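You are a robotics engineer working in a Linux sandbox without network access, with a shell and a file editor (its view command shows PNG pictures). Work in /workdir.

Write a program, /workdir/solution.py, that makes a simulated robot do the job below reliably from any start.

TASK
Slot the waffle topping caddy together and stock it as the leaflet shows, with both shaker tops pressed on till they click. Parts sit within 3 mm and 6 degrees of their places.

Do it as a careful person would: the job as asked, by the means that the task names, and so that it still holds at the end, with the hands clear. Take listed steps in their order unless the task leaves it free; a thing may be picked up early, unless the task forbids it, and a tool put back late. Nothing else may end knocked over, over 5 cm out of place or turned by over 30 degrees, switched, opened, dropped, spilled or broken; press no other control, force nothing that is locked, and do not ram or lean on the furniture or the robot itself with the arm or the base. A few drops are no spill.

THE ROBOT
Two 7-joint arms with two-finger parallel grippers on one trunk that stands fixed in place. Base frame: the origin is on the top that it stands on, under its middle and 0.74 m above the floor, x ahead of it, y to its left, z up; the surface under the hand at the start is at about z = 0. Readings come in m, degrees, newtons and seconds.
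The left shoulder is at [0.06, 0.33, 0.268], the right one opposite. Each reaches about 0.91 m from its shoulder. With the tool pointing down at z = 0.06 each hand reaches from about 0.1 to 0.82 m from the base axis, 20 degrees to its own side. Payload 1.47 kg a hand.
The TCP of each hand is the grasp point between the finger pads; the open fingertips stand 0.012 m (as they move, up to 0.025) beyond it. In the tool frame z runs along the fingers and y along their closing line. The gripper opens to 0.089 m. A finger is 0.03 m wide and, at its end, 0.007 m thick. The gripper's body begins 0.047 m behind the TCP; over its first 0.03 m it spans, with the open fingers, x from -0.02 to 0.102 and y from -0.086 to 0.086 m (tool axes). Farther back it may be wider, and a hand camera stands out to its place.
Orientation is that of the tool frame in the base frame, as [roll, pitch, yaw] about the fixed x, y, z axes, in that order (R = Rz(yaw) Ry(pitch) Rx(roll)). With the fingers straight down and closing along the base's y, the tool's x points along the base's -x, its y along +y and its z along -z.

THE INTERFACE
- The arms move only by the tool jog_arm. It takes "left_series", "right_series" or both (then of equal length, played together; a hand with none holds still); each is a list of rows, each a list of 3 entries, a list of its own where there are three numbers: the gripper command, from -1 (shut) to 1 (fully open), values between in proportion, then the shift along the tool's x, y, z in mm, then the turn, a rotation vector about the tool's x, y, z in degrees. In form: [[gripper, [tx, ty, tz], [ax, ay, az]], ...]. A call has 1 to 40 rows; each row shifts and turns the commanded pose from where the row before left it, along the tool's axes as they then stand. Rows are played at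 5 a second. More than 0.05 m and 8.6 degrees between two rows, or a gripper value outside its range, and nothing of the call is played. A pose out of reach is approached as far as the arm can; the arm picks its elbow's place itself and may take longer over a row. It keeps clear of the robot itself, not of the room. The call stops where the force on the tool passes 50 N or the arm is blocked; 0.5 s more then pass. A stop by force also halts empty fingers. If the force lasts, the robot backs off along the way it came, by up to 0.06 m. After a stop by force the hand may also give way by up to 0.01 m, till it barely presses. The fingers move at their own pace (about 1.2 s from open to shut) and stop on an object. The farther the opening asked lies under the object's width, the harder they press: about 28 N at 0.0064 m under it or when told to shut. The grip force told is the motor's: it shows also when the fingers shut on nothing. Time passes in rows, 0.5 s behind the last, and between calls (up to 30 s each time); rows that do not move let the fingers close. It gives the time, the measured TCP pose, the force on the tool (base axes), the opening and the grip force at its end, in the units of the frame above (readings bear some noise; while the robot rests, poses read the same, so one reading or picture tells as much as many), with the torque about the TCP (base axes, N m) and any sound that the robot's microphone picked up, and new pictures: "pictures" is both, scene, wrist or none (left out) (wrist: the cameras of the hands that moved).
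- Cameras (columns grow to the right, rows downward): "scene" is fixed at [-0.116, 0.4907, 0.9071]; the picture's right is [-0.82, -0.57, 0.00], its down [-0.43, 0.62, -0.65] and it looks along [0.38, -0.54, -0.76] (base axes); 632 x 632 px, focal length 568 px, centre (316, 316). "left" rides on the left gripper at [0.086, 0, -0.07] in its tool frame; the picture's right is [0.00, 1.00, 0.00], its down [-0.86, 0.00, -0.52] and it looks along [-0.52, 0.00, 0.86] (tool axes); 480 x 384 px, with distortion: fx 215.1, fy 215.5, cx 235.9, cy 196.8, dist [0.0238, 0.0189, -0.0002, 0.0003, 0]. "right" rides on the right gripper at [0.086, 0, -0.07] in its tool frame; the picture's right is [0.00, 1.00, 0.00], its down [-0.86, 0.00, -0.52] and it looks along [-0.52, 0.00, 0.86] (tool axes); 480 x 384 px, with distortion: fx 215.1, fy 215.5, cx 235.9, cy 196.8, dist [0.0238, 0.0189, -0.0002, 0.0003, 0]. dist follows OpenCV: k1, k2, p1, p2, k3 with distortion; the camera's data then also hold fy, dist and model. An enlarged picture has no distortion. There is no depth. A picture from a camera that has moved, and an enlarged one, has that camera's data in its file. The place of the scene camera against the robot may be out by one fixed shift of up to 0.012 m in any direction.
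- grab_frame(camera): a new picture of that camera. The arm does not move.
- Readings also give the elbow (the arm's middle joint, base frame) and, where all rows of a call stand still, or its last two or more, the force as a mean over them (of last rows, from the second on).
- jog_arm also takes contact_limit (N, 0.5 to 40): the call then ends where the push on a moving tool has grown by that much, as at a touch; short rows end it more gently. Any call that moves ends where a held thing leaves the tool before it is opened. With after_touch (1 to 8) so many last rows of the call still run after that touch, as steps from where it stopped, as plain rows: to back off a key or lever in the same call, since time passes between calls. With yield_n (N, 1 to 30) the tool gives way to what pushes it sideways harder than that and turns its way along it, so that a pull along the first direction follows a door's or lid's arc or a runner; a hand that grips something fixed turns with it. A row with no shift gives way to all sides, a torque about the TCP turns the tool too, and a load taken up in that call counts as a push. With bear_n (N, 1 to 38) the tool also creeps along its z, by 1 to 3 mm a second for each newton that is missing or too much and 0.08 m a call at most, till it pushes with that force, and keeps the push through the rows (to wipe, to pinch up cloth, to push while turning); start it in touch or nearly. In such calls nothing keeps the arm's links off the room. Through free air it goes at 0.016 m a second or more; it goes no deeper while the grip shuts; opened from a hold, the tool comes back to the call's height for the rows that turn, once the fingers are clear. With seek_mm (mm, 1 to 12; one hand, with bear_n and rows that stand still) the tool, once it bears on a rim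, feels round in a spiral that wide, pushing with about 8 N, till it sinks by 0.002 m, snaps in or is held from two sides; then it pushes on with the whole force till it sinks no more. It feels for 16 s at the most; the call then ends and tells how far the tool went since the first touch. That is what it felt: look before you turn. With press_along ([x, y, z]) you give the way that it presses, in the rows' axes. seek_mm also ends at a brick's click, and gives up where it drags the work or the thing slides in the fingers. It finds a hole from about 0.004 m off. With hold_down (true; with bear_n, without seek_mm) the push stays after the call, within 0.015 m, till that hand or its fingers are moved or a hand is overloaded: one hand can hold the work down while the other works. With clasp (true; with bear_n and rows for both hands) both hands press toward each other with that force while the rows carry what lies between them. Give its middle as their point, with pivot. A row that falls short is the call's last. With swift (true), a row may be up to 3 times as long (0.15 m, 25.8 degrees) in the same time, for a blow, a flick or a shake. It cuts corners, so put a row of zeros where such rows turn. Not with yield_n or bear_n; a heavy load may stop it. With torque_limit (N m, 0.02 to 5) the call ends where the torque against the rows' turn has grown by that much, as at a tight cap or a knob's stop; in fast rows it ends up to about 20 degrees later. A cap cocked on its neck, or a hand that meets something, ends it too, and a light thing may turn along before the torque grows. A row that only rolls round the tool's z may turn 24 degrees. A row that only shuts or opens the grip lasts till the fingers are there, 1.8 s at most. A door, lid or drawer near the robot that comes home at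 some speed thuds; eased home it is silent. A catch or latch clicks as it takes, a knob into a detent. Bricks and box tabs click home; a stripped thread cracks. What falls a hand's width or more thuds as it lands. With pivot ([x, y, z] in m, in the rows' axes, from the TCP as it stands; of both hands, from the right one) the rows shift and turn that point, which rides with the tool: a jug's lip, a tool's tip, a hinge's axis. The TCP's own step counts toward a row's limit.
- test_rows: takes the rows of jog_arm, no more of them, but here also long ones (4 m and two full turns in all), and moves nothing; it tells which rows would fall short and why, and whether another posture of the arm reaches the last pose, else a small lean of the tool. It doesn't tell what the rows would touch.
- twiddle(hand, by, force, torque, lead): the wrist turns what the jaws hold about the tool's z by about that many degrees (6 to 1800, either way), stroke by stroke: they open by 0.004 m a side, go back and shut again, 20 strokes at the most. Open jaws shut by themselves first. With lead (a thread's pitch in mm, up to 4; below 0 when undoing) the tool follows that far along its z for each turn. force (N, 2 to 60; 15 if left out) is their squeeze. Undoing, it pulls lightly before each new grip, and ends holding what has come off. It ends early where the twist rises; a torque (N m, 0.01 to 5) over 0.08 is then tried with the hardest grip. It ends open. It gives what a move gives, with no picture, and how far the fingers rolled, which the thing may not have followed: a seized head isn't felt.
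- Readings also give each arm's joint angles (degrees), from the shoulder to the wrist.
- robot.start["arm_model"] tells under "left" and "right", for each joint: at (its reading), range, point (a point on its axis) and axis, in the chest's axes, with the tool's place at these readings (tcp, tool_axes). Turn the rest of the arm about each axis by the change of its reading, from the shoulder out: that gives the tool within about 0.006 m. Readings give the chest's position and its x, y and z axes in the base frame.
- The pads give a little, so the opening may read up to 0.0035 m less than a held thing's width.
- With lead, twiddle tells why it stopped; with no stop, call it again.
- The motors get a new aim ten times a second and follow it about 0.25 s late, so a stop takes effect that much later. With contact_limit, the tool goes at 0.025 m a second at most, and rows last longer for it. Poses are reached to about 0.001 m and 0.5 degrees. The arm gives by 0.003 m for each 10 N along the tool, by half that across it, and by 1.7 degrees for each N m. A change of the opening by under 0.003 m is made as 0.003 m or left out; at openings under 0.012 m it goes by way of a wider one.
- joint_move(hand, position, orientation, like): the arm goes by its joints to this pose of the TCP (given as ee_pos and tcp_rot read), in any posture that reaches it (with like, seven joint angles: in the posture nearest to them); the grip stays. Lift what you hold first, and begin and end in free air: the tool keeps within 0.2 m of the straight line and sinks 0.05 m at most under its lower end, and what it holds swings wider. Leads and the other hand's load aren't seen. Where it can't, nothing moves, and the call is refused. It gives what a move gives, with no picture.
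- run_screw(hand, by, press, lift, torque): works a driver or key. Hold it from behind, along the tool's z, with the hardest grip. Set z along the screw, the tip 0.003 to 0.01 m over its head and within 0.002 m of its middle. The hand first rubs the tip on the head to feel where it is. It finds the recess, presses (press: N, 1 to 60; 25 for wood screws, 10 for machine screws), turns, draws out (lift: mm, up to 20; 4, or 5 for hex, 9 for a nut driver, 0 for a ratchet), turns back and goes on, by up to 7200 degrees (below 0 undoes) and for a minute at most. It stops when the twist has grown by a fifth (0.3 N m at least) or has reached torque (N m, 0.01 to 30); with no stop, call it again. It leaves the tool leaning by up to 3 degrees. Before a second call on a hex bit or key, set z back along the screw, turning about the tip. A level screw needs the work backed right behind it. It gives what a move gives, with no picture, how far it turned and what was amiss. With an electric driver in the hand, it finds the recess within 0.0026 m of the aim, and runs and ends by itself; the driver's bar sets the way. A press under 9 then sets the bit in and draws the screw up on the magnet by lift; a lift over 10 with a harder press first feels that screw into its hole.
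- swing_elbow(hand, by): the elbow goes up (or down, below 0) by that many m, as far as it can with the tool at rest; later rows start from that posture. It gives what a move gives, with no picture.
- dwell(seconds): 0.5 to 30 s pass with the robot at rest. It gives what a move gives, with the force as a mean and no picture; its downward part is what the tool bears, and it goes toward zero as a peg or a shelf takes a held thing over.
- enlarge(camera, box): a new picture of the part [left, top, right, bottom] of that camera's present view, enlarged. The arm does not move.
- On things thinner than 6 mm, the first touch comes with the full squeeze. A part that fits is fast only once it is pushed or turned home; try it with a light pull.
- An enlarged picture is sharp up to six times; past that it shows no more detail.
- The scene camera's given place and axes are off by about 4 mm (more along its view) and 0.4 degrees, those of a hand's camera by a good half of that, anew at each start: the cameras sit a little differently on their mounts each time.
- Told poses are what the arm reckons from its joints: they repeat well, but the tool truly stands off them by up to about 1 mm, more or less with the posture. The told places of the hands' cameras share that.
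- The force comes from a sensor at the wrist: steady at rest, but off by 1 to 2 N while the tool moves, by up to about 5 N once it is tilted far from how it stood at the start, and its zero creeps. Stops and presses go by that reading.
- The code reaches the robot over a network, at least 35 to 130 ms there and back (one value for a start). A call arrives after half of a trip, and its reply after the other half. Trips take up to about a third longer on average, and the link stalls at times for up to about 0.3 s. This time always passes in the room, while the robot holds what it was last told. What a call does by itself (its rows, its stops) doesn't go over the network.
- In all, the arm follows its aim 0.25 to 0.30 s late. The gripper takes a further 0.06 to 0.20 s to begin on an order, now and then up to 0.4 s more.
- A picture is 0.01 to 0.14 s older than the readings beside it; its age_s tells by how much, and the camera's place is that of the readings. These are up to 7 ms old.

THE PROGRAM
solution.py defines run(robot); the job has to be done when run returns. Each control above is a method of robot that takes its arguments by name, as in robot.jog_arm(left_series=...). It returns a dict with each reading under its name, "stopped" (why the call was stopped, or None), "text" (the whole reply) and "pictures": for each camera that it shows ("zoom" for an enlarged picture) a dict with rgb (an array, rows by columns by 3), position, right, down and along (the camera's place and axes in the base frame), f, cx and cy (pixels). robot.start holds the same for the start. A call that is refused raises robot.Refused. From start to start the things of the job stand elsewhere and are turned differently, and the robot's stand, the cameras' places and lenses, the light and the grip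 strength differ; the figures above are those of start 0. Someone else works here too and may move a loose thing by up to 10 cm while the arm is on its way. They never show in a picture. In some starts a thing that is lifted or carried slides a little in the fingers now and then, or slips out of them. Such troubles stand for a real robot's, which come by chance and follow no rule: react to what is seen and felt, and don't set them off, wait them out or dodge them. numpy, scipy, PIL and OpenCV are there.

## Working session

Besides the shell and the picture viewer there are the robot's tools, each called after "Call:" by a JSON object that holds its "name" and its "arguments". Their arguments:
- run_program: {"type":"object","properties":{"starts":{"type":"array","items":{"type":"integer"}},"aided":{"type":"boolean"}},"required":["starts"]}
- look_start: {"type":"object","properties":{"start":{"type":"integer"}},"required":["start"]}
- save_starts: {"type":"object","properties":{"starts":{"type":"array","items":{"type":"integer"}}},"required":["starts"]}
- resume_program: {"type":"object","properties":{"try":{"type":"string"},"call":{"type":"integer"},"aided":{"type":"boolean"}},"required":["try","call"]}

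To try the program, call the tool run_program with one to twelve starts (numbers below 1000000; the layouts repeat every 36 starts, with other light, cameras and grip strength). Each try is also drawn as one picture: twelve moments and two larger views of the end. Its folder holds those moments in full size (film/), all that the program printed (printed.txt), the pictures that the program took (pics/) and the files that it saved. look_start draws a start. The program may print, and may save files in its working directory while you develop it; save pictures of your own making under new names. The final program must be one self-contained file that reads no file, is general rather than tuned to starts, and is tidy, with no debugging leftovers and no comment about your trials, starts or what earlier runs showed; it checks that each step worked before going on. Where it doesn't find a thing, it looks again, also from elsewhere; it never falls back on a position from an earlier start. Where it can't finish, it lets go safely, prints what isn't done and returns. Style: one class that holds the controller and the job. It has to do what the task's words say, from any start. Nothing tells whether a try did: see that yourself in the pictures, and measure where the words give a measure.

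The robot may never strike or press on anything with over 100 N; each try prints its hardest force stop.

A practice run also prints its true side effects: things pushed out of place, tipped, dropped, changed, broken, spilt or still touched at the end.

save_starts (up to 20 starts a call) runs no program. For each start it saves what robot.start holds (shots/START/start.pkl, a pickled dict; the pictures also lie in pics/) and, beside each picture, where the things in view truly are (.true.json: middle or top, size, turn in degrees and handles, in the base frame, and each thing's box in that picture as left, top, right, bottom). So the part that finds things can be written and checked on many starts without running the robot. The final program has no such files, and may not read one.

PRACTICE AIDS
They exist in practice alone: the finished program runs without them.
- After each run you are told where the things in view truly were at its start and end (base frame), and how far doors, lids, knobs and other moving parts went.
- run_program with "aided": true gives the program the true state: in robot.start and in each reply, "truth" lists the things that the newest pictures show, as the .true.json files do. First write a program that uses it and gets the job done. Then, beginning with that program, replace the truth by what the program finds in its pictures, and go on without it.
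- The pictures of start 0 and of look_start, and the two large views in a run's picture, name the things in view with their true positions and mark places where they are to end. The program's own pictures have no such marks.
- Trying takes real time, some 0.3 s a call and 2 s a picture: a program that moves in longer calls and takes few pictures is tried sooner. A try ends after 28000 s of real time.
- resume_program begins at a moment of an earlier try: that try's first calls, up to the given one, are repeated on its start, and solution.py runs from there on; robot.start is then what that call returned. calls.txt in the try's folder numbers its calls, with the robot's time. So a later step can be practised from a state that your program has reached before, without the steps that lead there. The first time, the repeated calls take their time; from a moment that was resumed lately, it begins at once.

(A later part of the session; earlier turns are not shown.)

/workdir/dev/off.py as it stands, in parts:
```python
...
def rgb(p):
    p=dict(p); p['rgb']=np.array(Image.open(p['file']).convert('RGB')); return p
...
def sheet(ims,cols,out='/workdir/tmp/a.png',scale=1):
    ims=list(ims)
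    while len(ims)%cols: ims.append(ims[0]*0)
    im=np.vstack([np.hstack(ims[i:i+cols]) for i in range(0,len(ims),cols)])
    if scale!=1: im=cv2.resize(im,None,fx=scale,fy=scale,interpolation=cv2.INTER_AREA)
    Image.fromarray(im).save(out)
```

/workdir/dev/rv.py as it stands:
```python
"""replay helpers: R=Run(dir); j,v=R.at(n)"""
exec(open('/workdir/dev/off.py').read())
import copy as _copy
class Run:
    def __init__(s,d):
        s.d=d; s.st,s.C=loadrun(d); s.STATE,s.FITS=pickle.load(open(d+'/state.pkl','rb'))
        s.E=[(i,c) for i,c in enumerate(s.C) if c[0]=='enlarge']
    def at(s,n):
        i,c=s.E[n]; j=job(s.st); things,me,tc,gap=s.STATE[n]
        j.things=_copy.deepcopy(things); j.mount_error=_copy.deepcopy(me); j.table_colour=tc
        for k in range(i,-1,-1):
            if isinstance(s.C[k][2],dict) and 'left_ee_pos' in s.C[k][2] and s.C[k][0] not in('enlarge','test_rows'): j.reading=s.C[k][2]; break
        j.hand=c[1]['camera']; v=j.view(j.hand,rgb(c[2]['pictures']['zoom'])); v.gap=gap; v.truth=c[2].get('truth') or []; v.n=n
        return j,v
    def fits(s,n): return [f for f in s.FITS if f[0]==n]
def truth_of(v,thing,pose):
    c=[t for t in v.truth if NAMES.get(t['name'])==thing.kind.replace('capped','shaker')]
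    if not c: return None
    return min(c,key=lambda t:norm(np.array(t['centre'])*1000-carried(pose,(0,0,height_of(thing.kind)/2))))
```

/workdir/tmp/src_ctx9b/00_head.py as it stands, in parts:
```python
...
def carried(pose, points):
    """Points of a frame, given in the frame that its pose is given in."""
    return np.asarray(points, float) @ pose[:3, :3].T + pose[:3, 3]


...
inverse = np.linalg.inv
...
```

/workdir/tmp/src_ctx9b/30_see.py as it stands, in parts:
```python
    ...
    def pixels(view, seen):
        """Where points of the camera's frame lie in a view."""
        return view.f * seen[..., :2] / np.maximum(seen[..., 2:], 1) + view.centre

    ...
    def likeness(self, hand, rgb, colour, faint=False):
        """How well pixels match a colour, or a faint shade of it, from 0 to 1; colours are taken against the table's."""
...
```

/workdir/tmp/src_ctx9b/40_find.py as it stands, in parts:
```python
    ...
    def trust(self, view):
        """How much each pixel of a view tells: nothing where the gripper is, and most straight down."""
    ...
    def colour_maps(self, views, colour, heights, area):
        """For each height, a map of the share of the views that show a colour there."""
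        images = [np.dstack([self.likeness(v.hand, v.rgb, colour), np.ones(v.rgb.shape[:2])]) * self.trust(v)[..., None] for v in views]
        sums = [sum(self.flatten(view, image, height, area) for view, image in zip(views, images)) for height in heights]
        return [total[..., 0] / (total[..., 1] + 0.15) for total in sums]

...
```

```bash
cd /workdir && cat > dev/t30.py <<'EOF'
exec(open('/workdir/dev/rv.py').read())
R=Run('/workdir/runs/052_start129'); N=max(R.STATE)
j,_=R.at(N); V=[R.at(n)[1] for n in range(12)]; print({h:np.exp(c)-4 for h,c in j.table_colour.items()})
ims=[];im2=[]
for v in V[4:]:
    c=j.pixels(v,carried(inverse(v.told),[(248,-461,86),(248,-461,0)])); x,y=c[0].astype(int)
    if not(0<x<480 and 0<y<384): continue
    px=v.rgb[y-2:y+3,x-2:x+3].mean((0,1)); l=np.log(px+4)-j.table_colour[v.hand]
    print(v.n,px,'light',l[1].round(2),'chroma',(l[::2]-l[1]).round(3),'trust',j.trust(v)[y,x].round(2),'like',j.likeness(v.hand,px,'white'))
    ims.append(v.rgb.astype(np.uint8)); im2.append(np.dstack([j.likeness(v.hand,v.rgb,'white')*255,j.likeness(v.hand,v.rgb,'table')*128,0*v.rgb[...,0]]).astype(np.uint8))
area=((248-60,-461-60),(248+60,-461+60))
for h,m in zip((5,40,84),j.colour_maps(V,'white',[5,40,84],area)): print(h,m[15,::2])
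print(j.colour_maps(V,'table',[0],area)[0][15,::2])
sheet(ims[2:6]+im2[2:6],4)
EOF
python dev/t30.py; n=$(grep -n "DONE cinnamon" runs/052_start137/log.txt | head -1 | cut -d: -f1); tail -n +$n runs/052_start137/log.txt | grep -v PRINT | cut -c1-150 | head -100
```

```text
{'left': array([155.91, 150.81, 141.77], dtype=float32), 'right': array([166.39, 162.44, 150.4 ], dtype=float32)}
4 [254.88 254.76 247.72] light 0.44 chroma [-0.02  0.05] trust 0.0 like 0.0
5 [246.16 245.6  228.84] light 0.41 chroma [-0.02  0.01] trust 0.0 like 0.6847186509523624
6 [254.76 252.08 228.36] light 0.43 chroma [-0.01 -0.02] trust 0.46 like 1.0
7 [254.64 254.72 242.56] light 0.44 chroma [-0.02  0.03] trust 0.71 like 0.22991324422284162
8 [254.76 254.76 232.92] light 0.44 chroma [-0.02 -0.01] trust 0.66 like 0.9524716600932308
9 [246.56 238.72 217.  ] light 0.38 chroma [ 0.01 -0.02] trust 0.67 like 1.0
10 [51.76 44.96 37.52] light -1.22 chroma [ 0.11 -0.09] trust 0.0 like 0.0
11 [160.44 156.84 144.76] light -0.03 chroma [-0. -0.] trust 0.0 like 0.0
5 [0.13 0.12 0.14 0.2  0.11 0.14 0.03 0.06 0.   0.01 0.   0.   0.   0.   0.   0.  ]
40 [0.   0.   0.1  0.2  0.28 0.38 0.41 0.18 0.2  0.   0.01 0.   0.   0.   0.   0.  ]
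84 [0.   0.02 0.03 0.02 0.05 0.24 0.74 0.7  0.7  0.72 0.44 0.39 0.01 0.05 0.   0.  ]
[0.84 0.84 0.83 0.91 0.8  0.69 0.44 0.43 0.73 0.85 0.92 0.94 0.94 0.94 0.94 0.94]
882 DONE cinnamon shaker
894 CHOOSE first shaker top ('right', 7.9, 30, 'grasp', 0, [271.0, -3.0]) [444.0, -75.0]
894  #153 r see first shaker top q1.00 d [-0.6, 4.4, 0.0] [0.0, 0.0, 0.0] err [0.1, 1.3, 0.5]
896  #154 r see first shaker top q1.00 d [0.0, -0.0, 0.0] [0.0, 0.0, 0.0] err [0.2, 1.3, 0.5]
902  #155 r see first shaker top q1.00 d [-0.9, -0.7, -0.9] [0.0, -0.1, 0.0] err [-0.8, 1.4, 1.4]
902  #155 r see first shaker top q1.00 d [-0.9, -0.7, -0.9] [0.0, -0.1, 0.0] err [-0.8, 1.4, 1.4]
902  #155 r see first shaker top q0.00 d [0.0, 0.0, -0.0] [0.0, 0.0, -0.0] err [0.2, 0.6, 16.5]
904   LOW True [12, 12, 12, 12, 12, 12, 12, 12, 12, 12, 12, 12, 18, 18, 18, 23, 28, 28, 51, 83, 115, 118, 134, 166, 166, 166, 158]
910  #156 r see first shaker top q1.00 d [-1.1, -0.3, -0.7] [-0.0, 0.0, -0.0] err [-1.3, 0.1, 0.3]
910  #156 r see first shaker top q1.00 d [-1.1, -0.3, -0.7] [-0.0, 0.0, -0.0] err [-1.3, 0.1, 0.3]
910  #156 r see first shaker top q0.00 d [0.0, 0.0, 0.0] [-0.0, 0.0, -0.0] err [-0.2, -0.2, 15.6]
912  #157 r see first shaker top q1.00 d [-0.7, -0.5, -1.1] [-0.0, -0.0, -0.0] err [-1.3, 0.3, 1.1]
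912  #157 r see first shaker top q1.00 d [-0.7, -0.5, -1.1] [-0.0, -0.0, -0.0] err [-1.3, 0.3, 1.1]
912  #157 r see first shaker top q0.00 d [-0.0, 0.0, 0.0] [-0.0, -0.0, -0.0] err [-0.6, -0.3, 16.1]
914  #158 r see first shaker top q1.00 d [-1.1, -0.5, -0.7] [0.0, -0.2, -0.0] err [-1.7, 0.1, 0.5]
914  #158 r see first shaker top q1.00 d [-1.1, -0.5, -0.7] [-0.0, -0.2, -0.0] err [-1.7, 0.1, 0.5]
914  #158 r see first shaker top q0.00 d [15.2, 19.0, 5.0] [0.0, -6.9, -0.0] err [13.8, -19.5, 11.0]
916  #159 r see first shaker top q1.00 d [-1.0, -1.1, -0.7] [-0.0, 0.0, 0.0] err [-2.2, 0.7, 0.1]
916  #159 r see first shaker top q1.00 d [-1.0, -1.1, -0.7] [-0.0, 0.0, 0.0] err [-2.2, 0.7, 0.1]
916  #159 r see first shaker top q0.00 d [28.9, -24.6, 9.9] [-0.0, -7.8, 0.0] err [26.6, 24.1, 5.5]
916  #160 r see base q0.61 d [0.6, -0.1, 0.0] [0.0, 0.0, 0.0] err [-1.3, -0.4, 0.0] 0.3
916  #161 r see sugar shaker q0.80 d [-0.4, 0.7, 0.0] [0.0, 0.0, 0.0] err [-1.3, 0.4, 0.0]
926   lower 8.5 3 STOP after 6.6 foot 91.5
929  #162 r see first shaker top q1.00 d [-0.9, -0.8, -1.2] [0.0, -0.1, 0.0] err [-2.1, 0.5, 0.5]
929  #162 r see first shaker top q1.00 d [-0.9, -0.8, -1.2] [-0.0, -0.1, 0.0] err [-2.1, 0.5, 0.5]
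929  #162 r see first shaker top q0.00 d [18.2, -24.4, -2.2] [-0.0, 15.3, 0.0] err [19.2, 24.2, 17.8]
929  #163 r see base q0.62 d [-0.6, 0.1, 0.0] [0.0, 0.0, -0.0] err [-1.1, 0.2, 0.0] 0.3
929  #164 r see sugar shaker q0.79 d [-0.4, 1.2, 0.0] [0.0, 0.0, -0.0] err [-1.3, 0.5, 0.0]
936   lower 8.5 3 STOP after 6.5 foot 91.4
940  #165 r see first shaker top q1.00 d [-0.9, -0.5, -0.9] [0.0, -0.2, 0.0] err [-1.7, -0.1, 1.1]
940  #165 r see first shaker top q1.00 d [-0.9, -0.5, -0.9] [0.0, -0.2, -0.0] err [-1.7, -0.1, 1.1]
940  #165 r see first shaker top q0.00 d [19.6, -25.1, 0.3] [0.0, -0.1, 0.0] err [18.9, 24.5, 15.9]
940  #166 r see base q0.64 d [0.0, -0.2, 0.0] [0.0, 0.0, 0.0] err [-0.9, 0.0, -0.0] 0.3
940  #167 r see sugar shaker q0.82 d [-0.4, 1.4, 0.0] [0.0, 0.0, 0.0] err [-1.3, 0.2, -0.0]
951   lower 8.5 3 STOP after 6.0 foot 91.7
954  #168 r see first shaker top q1.00 d [-0.9, -0.7, -0.9] [-0.0, -0.2, -0.0] err [-1.3, 0.7, 1.1]
954  #168 r see first shaker top q1.00 d [-0.9, -0.7, -0.9] [-0.0, -0.2, -0.0] err [-1.3, 0.7, 1.1]
954  #168 r see first shaker top q0.00 d [23.6, -23.7, -2.6] [-0.0, -4.3, -0.0] err [22.6, 23.7, 18.8]
954  #169 r see base q0.60 d [0.0, 0.1, 0.0] [0.0, 0.0, -0.0] err [-1.0, 0.0, 0.0] 0.2
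954  #170 r see sugar shaker q0.80 d [-0.4, 1.1, 0.0] [0.0, 0.0, 0.0] err [-1.3, 0.6, 0.0]
960   lower 8.5 3 STOP after 5.7 foot 92.2
962  #171 r see first shaker top q1.00 d [-1.0, -0.8, -0.8] [-0.0, -0.1, -0.0] err [-1.3, 0.6, 0.2]
962  #171 r see first shaker top q1.00 d [-1.0, -0.8, -0.8] [-0.0, -0.1, -0.0] err [-1.3, 0.6, 0.2]
962  #171 r see first shaker top q0.00 d [32.2, -18.9, 6.0] [0.0, -4.5, -0.0] err [31.2, 18.7, 9.4]
962  #172 r see base q0.62 d [-0.2, 0.1, 0.0] [0.0, 0.0, 0.0] err [-1.0, 0.3, 0.0] 0.3
962  #173 r see sugar shaker q0.79 d [-0.4, 1.2, 0.0] [0.0, 0.0, 0.0] err [-1.3, 0.7, 0.0]
974   lower 8.5 3 STOP after 7.2 foot 90.9
977  #174 r see first shaker top q1.00 d [-0.5, -0.6, -1.0] [-0.0, -0.1, 0.0] err [-1.9, 0.7, 0.5]
977  #174 r see first shaker top q1.00 d [-0.5, -0.6, -1.0] [-0.0, -0.1, 0.0] err [-1.9, 0.7, 0.5]
977  #174 r see first shaker top q0.00 d [31.3, -18.9, 2.6] [0.0, -6.4, 0.0] err [29.0, 19.0, 13.0]
977  #175 r see base q0.61 d [0.2, -0.3, 0.0] [0.0, 0.0, -0.0] err [-0.9, -0.1, 0.0] 0.3
977  #176 r see sugar shaker q0.86 d [-0.4, 1.3, 0.0] [0.0, 0.0, -0.0] err [-1.2, 0.2, -0.0]
985   lower 8.5 3 STOP after 4.6 foot 92.8
986 TROUBLE RuntimeError: the first shaker top doesn't go in
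986   LOW True [166, 166, 166, 166, 134, 118, 99, 67, 39, 14, 12, 12, 12, 14]
989  #177 r see first shaker top q1.00 d [-1.3, -0.7, -0.4] [-0.0, -0.1, 0.0] err [-1.7, 0.3, 0.5]
989  #177 r see first shaker top q1.00 d [-1.3, -0.7, -0.4] [-0.0, -0.1, 0.0] err [-1.7, 0.3, 0.5]
989  #177 r see first shaker top q0.00 d [0.0, -0.0, 0.0] [0.0, 0.0, 0.0] err [-0.3, -0.4, 16.0]
999   lower 45 4 STOP after 14.2 foot 0.4
1023 CHOOSE first shaker top ('left', 8.5, 255, 'grasp', 0, [271.0, -3.0]) [330.0, 100.0]
1023  #178 l see first shaker top q1.00 d [1.2, 0.0, 0.0] [0.0, 0.0, -0.0] err [-1.0, -0.5, 0.5]
1026  #179 l see first shaker top q1.00 d [0.0, 0.1, 0.0] [0.0, 0.0, 0.0] err [-1.1, -0.5, 0.5]
1033  #180 l see first shaker top q1.00 d [-0.5, 0.2, -0.9] [-0.0, 0.1, -0.0] err [-1.6, -1.5, 1.4]
1033  #180 l see first shaker top q1.00 d [-0.5, 0.2, -0.9] [-0.0, 0.1, -0.0] err [-1.6, -1.5, 1.4]
1033  #180 l see first shaker top q0.00 d [0.0, -0.0, 0.0] [-0.0, -0.0, -0.0] err [-1.2, -1.3, 16.5]
1034   LOW True [12, 12, 32, 48, 48, 48, 48, 16, 35, 67, 99, 118, 147, 163, 166, 166, 158]
1039  #181 l see first shaker top q1.00 d [-1.1, 0.3, -0.7] [-0.0, 0.2, -0.0] err [-2.4, 0.0, 0.6]
1039  #181 l see first shaker top q1.00 d [-1.1, 0.3, -0.7] [-0.0, 0.2, -0.0] err [-2.4, 0.0, 0.6]
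1039  #181 l see first shaker top q0.00 d [0.0, -0.0, 0.0] [-0.0, 0.0, -0.0] err [-1.4, 0.3, 15.9]
1042  #182 l see first shaker top q1.00 d [-0.6, 0.0, -1.0] [-0.0, 0.0, 0.0] err [-1.1, 0.9, 0.1]
1042  #182 l see first shaker top q1.00 d [-0.6, 0.0, -1.0] [-0.0, 0.0, -0.0] err [-1.1, 0.9, 0.1]
1042  #182 l see first shaker top q0.00 d [-0.0, 0.0, -0.0] [-0.0, 0.0, -0.0] err [-0.5, 0.9, 15.2]
1045  #183 l see first shaker top q1.00 d [-0.5, 0.4, -0.6] [-0.0, 0.1, 0.0] err [-1.7, -0.3, 0.6]
1045  #183 l see first shaker top q1.00 d [-0.5, 0.4, -0.6] [-0.0, 0.1, -0.0] err [-1.7, -0.3, 0.6]
1045  #183 l see first shaker top q0.00 d [0.0, -0.0, 0.0] [-0.0, -0.0, -0.0] err [-1.2, 0.2, 16.0]
1045  #184 l see base q0.85 d [-1.0, 0.4, 0.0] [0.0, 0.0, 0.7] err [-1.1, 0.5, -0.0] 1.0
1045  #185 l see sugar shaker q0.89 d [-0.6, 1.1, 0.0] [0.0, 0.0, -0.0] err [-0.9, 0.4, -0.0]
1053   lower 8.5 3 STOP after 6.4 foot 91.3
1056  #186 l see first shaker top q1.00 d [-0.6, 0.1, -0.9] [0.0, 0.1, -0.0] err [-1.8, 0.4, 0.4]
1056  #186 l see first shaker top q1.00 d [-0.6, 0.1, -0.9] [0.0, 0.1, -0.0] err [-1.8, 0.4, 0.4]
1056  #186 l see first shaker top q0.00 d [0.0, 0.0, -0.0] [0.0, -0.0, -0.0] err [-1.3, 0.5, 15.5]
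1056  #187 l see base q0.85 d [-0.2, -0.1, 0.0] [0.0, 0.0, 0.0] err [-1.0, 0.7, -0.0] 1.0
1056  #188 l see sugar shaker q0.92 d [-0.8, 1.3, 0.0] [0.0, 0.0, -0.0] err [-1.0, 0.4, -0.0]
1062   lower 8.5 3 STOP after 6.3 foot 91.7
1065  #189 l see first shaker top q1.00 d [-0.5, -0.2, -1.0] [0.0, 0.1, -0.0] err [-1.5, -0.0, 0.8]
1065  #189 l see first shaker top q1.00 d [-0.5, -0.2, -1.0] [0.0, 0.1, -0.0] err [-1.5, -0.0, 0.8]
1065  #189 l see first shaker top q0.00 d [-0.0, 0.0, -0.0] [0.0, -0.0, -0.0] err [-1.1, -0.2, 15.8]
1065  #190 l see base q0.85 d [-0.2, 0.1, 0.0] [0.0, 0.0, -0.0] err [-1.1, 0.9, -0.0] 1.0
1065  #191 l see sugar shaker q0.93 d [-0.8, 1.3, 0.0] [0.0, 0.0, -0.0] err [-1.2, 0.6, -0.0]
1076   lower 8.5 3 free foot 89.0
1079   lower 10.0 5 STOP after 4.5 foot 84.7
1079   MISS first shaker top [0.2, -0.2, 1.7] [0.0, 0.0, -0.3]
1082  #192 l see base q0.85 d [0.1, 0.1, 0.0] [0.0, 0.0, 0.1] err [-1.2, 0.8, -0.0] 1.0
1082  #193 l see first shaker top q1.00 d [-1.7, 1.6, 0.0] [0.0, 0.0, 0.0] err [-2.0, 0.2, 1.5]
1088   lower 16 4 STOP after 9.0 z 125.3
1090   move {'bear_n': 10} [] [-1.0, 2.7, 9.7] 125.2 
1091   move {'bear_n': 16} [] [-1.9, 3.7, 15.2] 124.9 
1093   move {'bear_n': 22} ['heard: snap'] [-3.2, 5.6, 22.5] 124.4 
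1096 DONE first shaker top
1096  #194 l see base q0.87 d [0.4, -0.2, 0.0] [0.0, 0.0, -0.0] err [-1.0, 0.4, -0.0] 1.0
```

View /workdir/tmp/a.png

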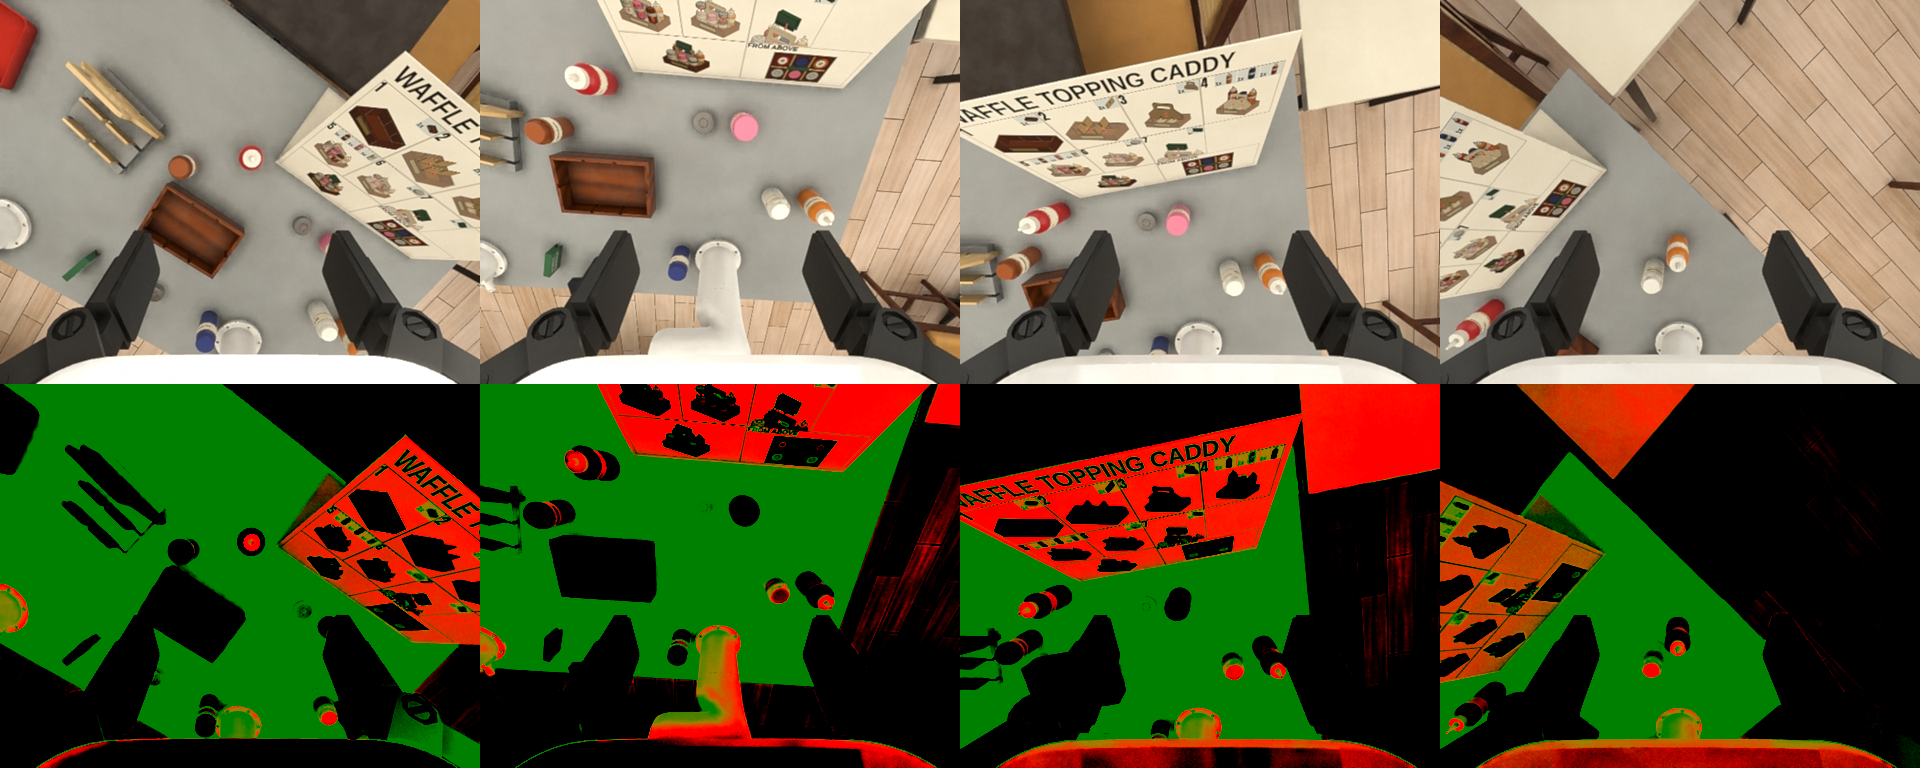

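```bash
cd /workdir; ls; ls dev src; wc -l src/*.py; ls runs | tail -20
```

```text
dev
pics
runs
shots
solution.py
src
start0
tmp
dev:
awk.py
bright.py
build.py
cal.py
calls.py
col.py
cont.py
data.py
db.py
drops.py
ed.py
ev.py
hand.py
lay.py
layouts.pkl
mkl.py
mont.py
off.py
pc.py
rect.py
ring.py
rv.py
s.sh
sil.py
sm.py
st.py
sv.py
t1.py
t10.py
t11.py
t12.py
t13.py
t14.py
t15.py
t16.py
t17.py
t18.py
t19.py
t2.py
t20.py
t21.py
t22.py
t23.py
t24.py
t25.py
t26.py
t27.py
t28.py
t29.py
t3.py
t30.py
t4.py
t5.py
t6.py
t7.py
t8.py
t9.py
tile.py
v1.py
v2.py
x1.py
x10.py
x2.py
x3.py
x4.py
x5.py
x6.py
x7.py
x8.py
x9.py
x_aid.py
x_lay.py
x_lays.py
x_parts.py
x_rec.py

src:
00_head.py
10_motion.py
20_plan.py
30_see.py
40_find.py
50_job.py
   324 src/00_head.py
   154 src/10_motion.py
   279 src/20_plan.py
   334 src/30_see.py
   333 src/40_find.py
   402 src/50_job.py
  1826 total
042_start127
050_start1026
050_start1107
050_start122
051_start121
051_start122
051_start123
051_start125
052_start128
052_start129
052_start130
052_start131
052_start132
052_start133
052_start134
052_start135
052_start136
052_start137
052_start138
052_start139
```

```bash
cd /workdir; cat src/00_head.py
```

```text
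"""Slots the waffle topping caddy together and stocks it as its leaflet shows.

Lengths are in mm, angles in degrees and poses are 4x4 matrices in the robot's base frame.
A thing's own frame lies in the middle of its foot, with x along its length and z up.
"""
from contextlib import suppress
from functools import lru_cache
from itertools import compress, product
from types import SimpleNamespace

import cv2
import numpy as np
from scipy.optimize import least_squares
from scipy.sparse import csr_matrix
from scipy.sparse.csgraph import dijkstra
from scipy.spatial.transform import Rotation

HANDS = ("left", "right")
MIRROR = {"left": -1, "right": 1}
FULL_GAP, DRAG_GAP = 89.0, 22.0
FLIGHT_HEIGHT = 400.0
WRIST = (0, 0, -247)

# Room that a thing takes up, as upright prisms: x, y, half length, half width, rounding, height.
PRISMS = {
    "base": [(0, 62.5, 102.5, 4, 0, 48), (0, -62.5, 102.5, 4, 0, 48), (98.5, 0, 4, 66, 0, 48), (-98.5, 0, 4, 66, 0, 48)],
    "rest": [(0, 0, 80, 77, 0, 21)],
    "divider": [(0, 0, 62, 3, 0, 46)],
    "board": [(0, 0, 98, 4, 0, 58), (0, 0, 84, 4, 0, 72), (0, 0, 70, 4, 0, 86), (0, 0, 56, 4, 0, 134)],
    "sign": [(0, 0, 40, 8.5, 0, 44)],
    "bottle": [(0, 0, 0, 0, 24, 92), (0, 0, 0, 0, 16, 111), (0, 0, 0, 0, 6, 130)],
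    "jar": [(0, 0, 0, 0, 24, 72), (0, 0, 0, 0, 22, 87)],
    "shaker": [(0, 0, 0, 0, 24, 74), (0, 0, 0, 0, 19, 86)],
    "top": [(0, 0, 0, 0, 23.3, 17)],
    "capped": [(0, 0, 0, 0, 24, 92)],
    "leaflet": [(0, 7.4 * i, 215, 102 - 7.4 * i, 0, 26.5 * (i + 1)) for i in range(10)],
    "post": [(-33, 0, 102, 30, 0, 80), (10, 0, 0, 0, 48, 80)],
    "arm": [(0, 0, 0, 0, 63, 15), (0, 0, 0, 0, 48, 150)],
}
# How a thing is held: its width, the opening on the way to it, the fingertips' height over its foot.
GRIPS = {
    "divider": (6, 20, 30), "board": (8, 32, 113), "sign": (17, 41, 22),
    "bottle": (48, 68, 67), "jar": (48, 68, 53), "shaker": (48, 68, 56), "capped": (48, 68, 56), "top": (46.6, 66, 3),
}
# How fallen things are held: their kinds, the width, the opening on the way there, how far the fingertips pass the grip's
# middle, the tool's leans, and the grips, each as x and z of its middle and its turn against an upright grip.
SIDE_LEANS = (-45, -55, -65, -75, -85, -105, -155, -165, 70, 90, 110)
SIDE_GRIPS = [
    (["divider"], 57.3, 59.7, 0.5, [-83], [(x, 43.5, (0, 0, 90)) for x in (33.35, -33.35)]),
    (["divider"], 46, 56, 2.2, [0], [(0, 23, (roll, 0, 0)) for roll in (90, -90)]),
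    (["board"], 19, 31, 3.2, [0], [(0, 124.5, (roll, 0, 0)) for roll in (90, -90)]),
    (["sign"], 80, 89, 2.5, [-71, -150], [(0, 26, (0, 0, 90))]),
    (["sign"], 44, 56, 6.5, [0], [(0, 22, (roll, 0, 0)) for roll in (90, -90)]),
    (["bottle"], 48, 60, 8, SIDE_LEANS, [(0, z, (0, 0, 0)) for z in (28, 48, 68)]),
    (["jar", "shaker", "capped"], 48, 60, 8, SIDE_LEANS, [(0, z, (0, 0, 0)) for z in (24, 40, 56)]),
    (["top"], 46.6, 60, 8, [-140, 180, 160], [(0, -2, (0, 0, 0))]),
]
# How far over its seat the foot of a part is when it can first touch the caddy.
ENTRY = {"divider": 40, "board": 46, "sign": 14, "bottle": 46, "jar": 46, "shaker": 46, "capped": 46, "top": 11}
ROUND = ("bottle", "jar", "shaker", "capped", "top")
# Where the foot of a part is tried, one after the other, when it doesn't go in.
TAPS = [(0, 0), (0, 0), (0.8, 0), (-0.8, 0), (0, 0.7), (0, -0.7), (0.8, 0.8), (-0.8, -0.8), (0.8, -0.8), (-0.8, 0.8),
        (1.6, 0), (-1.6, 0), (0, 1.4), (0, -1.4)]
# The survey of the table: bearing and distance from the shoulder, and the tool's lean.
SURVEY = {
    "left": [(20, 360, -14), (-15, 450, -20), (-45, 360, -14), (-75, 300, -5)],
    "right": [(78, 300, -5), (50, 360, -14), (30, 450, -20), (0, 330, -8), (-15, 450, -20), (-50, 450, -20), (-90, 360, -14), (-140, 330, -8)],
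}
# The same for looking across the table, in place of the other hand; the bearing is given towards that hand.
SURVEY_ACROSS = [(20, 600, -45), (38, 620, -55), (56, 620, -55), (68, 480, -55)]
# From where a place is viewed all round, in a frame whose x points away from the shoulder.
VIEWPOINTS = [(-40, 170), (130, 110), (0, 0), (130, -110), (-40, -170)]

# Hue, its tolerance and the least and most saturation of each colour, in log chroma.
COLOURS = {
    "brown": (-35, 17, 0.33, 9), "wood": (-58, 22, 0.17, 0.58), "green": (-145, 35, 0.18, 9), "blue": (101, 25, 0.25, 9),
    "pink": (20, 13, 0.3, 9), "red": (0, 10, 0.6, 9), "orange": (-55, 11, 0.6, 9),
}
# Half outlines: of the plates, after their thickness, as x and z, and of the round things as radius and z.
PLATES = {
    "base": (133.7, [(102.85, 0), (102.85, 48)]),
    "divider": (6.0, [(62, 0), (62, 46), (6.2, 46), (4.7, 43.7), (4.7, 23)]),
    "board": (8.0, [(28.8, 0), (28.8, 23), (36.2, 23), (36.2, 0), (98, 0), (98, 48), (56, 90), (56, 128), (50, 134),
                    (0, 134), (0, 115), (39, 115), (39, 93)]),
    "sign": (17.0, [(40, 0), (40, 44)]),
    "leaflet": (1.0, [(210, 0), (210, 304)]),
}
PROFILES = {
    "shaker": [(24, 0), (24, 74), (18.8, 74), (18.8, 84), (17.8, 86)],
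    "capped": [(24, 0), (24, 74), (23.3, 75), (23.3, 88.5), (20.5, 92)],
    "jar": [(24, 0), (24, 71), (22, 73), (22, 85), (20.7, 87)],
    "bottle": [(24, 0), (24, 86), (15.8, 98), (15.8, 111)],
    "top": [(19.4, 14), (19.4, 0), (23.3, 0), (23.3, 13.5), (20.5, 17)],
}
# The heights between which a thing is white or bears white letters.
WHITE_BANDS = {"bottle": [(55, 79), (97, 130)], "jar": [(46, 66)], "shaker": [(48, 68)], "capped": [(48, 68)], "sign": [(33, 40)]}
HOLE_RING = 9.1
# The share of its edges or holes that has to be found for a thing to count as seen.
GOOD_FIT = {"base": 0.5, "divider": 0.5, "board": 0.42, "sign": 0.3, **dict.fromkeys(ROUND, 0.3), "shaker": 0.35}
# How well edges and colours from all round have to fit for a search to end at once, and for it to succeed at all.
SURE_FIT, FAIR_FIT = 0.26, 0.14
# Level layers by which things are found from afar, given as their prisms are.
PATTERNS = {
    "base": PRISMS["base"] + [(0, 0, 95, 59, 0, 8)],
    "board": [(0, 0, 96, 4, 0, 48), (0, 0, 56, 4, 0, 92), (0, 0, 52, 4, 0, 133)],
    "divider": [(0, 0, 62, 3, 0, 26), (0, 0, 62, 3, 0, 46)],
    "sign": [(0, 0, 40, 8.5, 0, 4), (0, 0, 40, 8.5, 0, 42)],
    "bottle": [(0, 0, 0, 0, 24, 5), (0, 0, 0, 0, 24, 85), (0, 0, 0, 0, 15, 110)],
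    "jar": [(0, 0, 0, 0, 24, 5), (0, 0, 0, 0, 22, 85)],
    "shaker": [(0, 0, 0, 0, 24, 5), (0, 0, 0, 0, 19, 84)],
    "capped": [(0, 0, 0, 0, 24, 5), (0, 0, 0, 0, 24, 72)],
    "top": [(0, 0, 0, 0, 22, 12)],
    "leaflet": [(0, 0, 210, 96.5, 0, 0)],
}
MAP_STEP, WAY_STEP = 4.0, 10.0
WORK_AREA = ((-150, -1000), (820, 720))

# The caddy in the frame of its base, whose y points from the labelled front to the back.
FLOOR, RIM, REST_FLOOR = 8.0, 48.0, 5.0
INNER_X, INNER_Y = 94.8, 58.8
GROOVE_X, CELL_X, CELL_Y = 32.5, 65.0, 31.3
TOP_SEAT, SIGN_SEAT = 75.0, 120.0
# The stock, the back row first: kind, colour, column and row. A row's middle goes in while there is room beside it.
STOCK = {
    "blueberry jar": ("jar", "blue", 0, 1), "strawberry bottle": ("bottle", "red", -1, 1), "caramel bottle": ("bottle", "orange", 1, 1),
    "sprinkles jar": ("jar", "pink", 0, -1), "sugar shaker": ("shaker", "white", -1, -1), "cinnamon shaker": ("shaker", "brown", 1, -1),
}
TOPS = {"first shaker top": "sugar shaker", "second shaker top": "cinnamon shaker"}
DIVIDERS = {"first divider": -1, "second divider": 1}
STEPS = [*DIVIDERS, "board", *STOCK, *TOPS, "sign"]


def frame(x=0.0, y=0.0, z=0.0, yaw=0.0):
    """The upright pose at a place."""
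    pose = turn(0, 0, yaw)
    pose[:3, 3] = x, y, z
    return pose


def turn(*vector):
    """The pose that only turns, by a rotation vector."""
    pose = np.eye(4)
    pose[:3, :3] = Rotation.from_rotvec(vector, degrees=True).as_matrix()
    return pose


def pointing_down(lean):
    """The tool's attitude with its x ahead and its body leaning towards its camera."""
    return turn(180, 0, 0) @ turn(0, -lean, 0)


def shifted(pose, x=0.0, y=0.0, z=0.0):
    """The pose moved along the base's axes."""
    return frame(x, y, z) @ pose


def at_height(pose, z):
    return shifted(pose, z=z - pose[2, 3])


def carried(pose, points):
    """Points of a frame, given in the frame that its pose is given in."""
    return np.asarray(points, float) @ pose[:3, :3].T + pose[:3, 3]


def rotation_vector(pose):
    return Rotation.from_matrix(pose[:3, :3]).as_rotvec(degrees=True)


def bearing(vector):
    return np.degrees(np.arctan2(vector[1], vector[0]))


def wrapped(angle, period=360):
    return (angle + period / 2) % period - period / 2


def box_points(x, y, z, spacing):
    """A lattice that fills a box, given by its ranges."""
    axes = [np.linspace(a, b, int(abs(b - a) / spacing) + 2) for a, b in (x, y, z)]
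    return np.stack(np.meshgrid(*axes), -1).reshape(-1, 3)


def edged_box(x, y, z):
    """Points that fill a box, and lie so close along its edges that no plate fits between them."""
    fine = box_points(x, y, z, 6)
    on_faces = np.sum((fine == fine.min(0)) | (fine == fine.max(0)), 1)
    return np.vstack([box_points(x, y, z, 26), fine[on_faces == 2]])


def map_places(shape, area):
    """The points of the table for which the cells of a map stand."""
    return np.dstack([*np.indices(shape)[::-1] * MAP_STEP + np.reshape(area[0], (2, 1, 1)), np.zeros(shape)])


def tip_reach(gap):
    """How far the fingertips stand beyond the TCP: they swing on links."""
    return 12 + np.sqrt(55 ** 2 - (gap / 2 - 9) ** 2) - 42


def ramp(value, zero, one):
    return np.clip((value - zero) / (one - zero), 0, 1)


def nudge(change):
    """The pose for a small shift and turn, given as six numbers."""
    return frame(*change[:3]) @ turn(*change[3:])


def apart(one, other):
    """The level distance between two poses."""
    return norm(one[:2, 3] - other[:2, 3])


def slant(pose):
    """The angle between a pose's z and straight up."""
    return np.degrees(np.arccos(np.clip(pose[2, 2], -1, 1)))


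def fallen(pose):
    return slant(pose) > 10


def lies_low(tool):
    return slant(tool) < 130


def tilt_of(pose):
    """What is left of a tool pose without its place and the bearing of its x."""
    return turn(*rotation_vector(frame(yaw=-bearing(pose[:, 0])) @ pose))


def tilt_between(start, end, part):
    return tilt_of(start) @ turn(*part * rotation_vector(inverse(tilt_of(start)) @ tilt_of(end)))


def cheapest_path(costs, start, end):
    """The cells along the cheapest path through a stack of cost maps, whose last map adjoins the first."""
    costs[:, [0, -1]] = costs[:, :, [0, -1]] = 1e6
    index = np.arange(costs.size).reshape(costs.shape)
    steps = [(1, 0, 0), (0, 1, 0), (0, 0, 1), (0, 1, 1), (0, 1, -1)]
    weights = np.ravel([(costs + np.roll(costs, step, (0, 1, 2))) * norm(np.multiply(step, (3, 1, 1))) for step in steps])
    links = np.tile(index.ravel(), len(steps)), np.ravel([np.roll(index, step, (0, 1, 2)) for step in steps])
    first, last = np.ravel_multi_index(np.transpose([start, end]), costs.shape, mode="wrap")
    _, onward = dijkstra(csr_matrix((weights, links)), directed=False, indices=last, return_predecessors=True)
    path = [first]
    while path[-1] != last:
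        path.append(onward[path[-1]])
    return np.transpose(np.unravel_index(path, costs.shape))


def subdivided(way, stride):
    """The poses of a way with more between them, so that no step is longer than stride or turns by over a fifth of it."""
    poses = way[:1]
    for one, other in zip(way, way[1:]):
        shift, spin = other[:3, 3] - one[:3, 3], rotation_vector(inverse(one) @ other)
        count = int(max(norm(shift), 5 * norm(spin)) / stride) + 1
        poses += [shifted(one, *shift * part / count) @ turn(*spin * part / count) for part in range(1, count + 1)]
    return poses


def height_of(kind):
    return PRISMS[kind][-1][-1]


def middle_of(kind, pose):
    return carried(pose, (0, 0, height_of(kind) / 2))


def posed(thing, pose):
    """A stand-in for a thing at another pose."""
    return SimpleNamespace(**{**vars(thing), "pose": pose})


def levelled(kind, pose):
    """A thing's pose turned about its middle until it stands or lies level."""
    up = max([*pose[:3, :3].T, *-pose[:3, :3].T], key=lambda axis: axis[2])
    pivot = frame(*middle_of(kind, pose), bearing(up))
    return pivot @ turn(0, -np.degrees(np.arccos(min(up[2], 1))), 0) @ inverse(pivot) @ pose


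def centred(kind, pose):
    """A thing's pose shifted over the table until its middle lies over the origin."""
    return shifted(pose, *-middle_of(kind, pose)[:2])


inverse = np.linalg.inv
norm = np.linalg.norm


class CaddyJob:
    """Controls both arms and does the job with them."""

    def __init__(self, robot):
        self.robot = robot
        self.reading = robot.start
        chest = np.array(robot.start["chest position"])
        self.shoulder = {hand: 1000 * (chest + robot.start["arm_model"][hand]["point"][0]) for hand in HANDS}
        self.aim = {hand: self.tool(hand) for hand in HANDS}
        self.opening = {hand: FULL_GAP for hand in HANDS}
        self.load = {hand: None for hand in HANDS}
        self.mount = {hand: inverse(self.tool(hand)) @ self.camera_pose(robot.start["pictures"][hand]) for hand in HANDS}
        self.mount_error = {hand: np.eye(4) for hand in HANDS}
        self.table_colour = {}
        self.calibrated = []
        self.hand = HANDS[0]
        self.bare_table = None
        self.rest_play = 40.0
        self.things = {}
        self.add("post", "post", frame())
        for hand in HANDS:
            self.add(hand + " arm", "arm", frame(*self.shoulder[hand][:2]), "white")

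    def add(self, name, kind, pose, colour=None):
        self.things[name] = SimpleNamespace(name=name, kind=kind, pose=pose, colour=colour, placed=False, lost=False, jolted=False, tried=[])
        return self.things[name]

    def note(self, thing, pose):
        """Keeps a thing's new pose; the base takes along what has been put into it."""
        for part in self.things.values():
            if part.placed and thing.kind == "base":
                part.pose = pose @ inverse(thing.pose) @ part.pose
                part.jolted |= apart(pose, thing.pose) > 6
        thing.pose = pose
```

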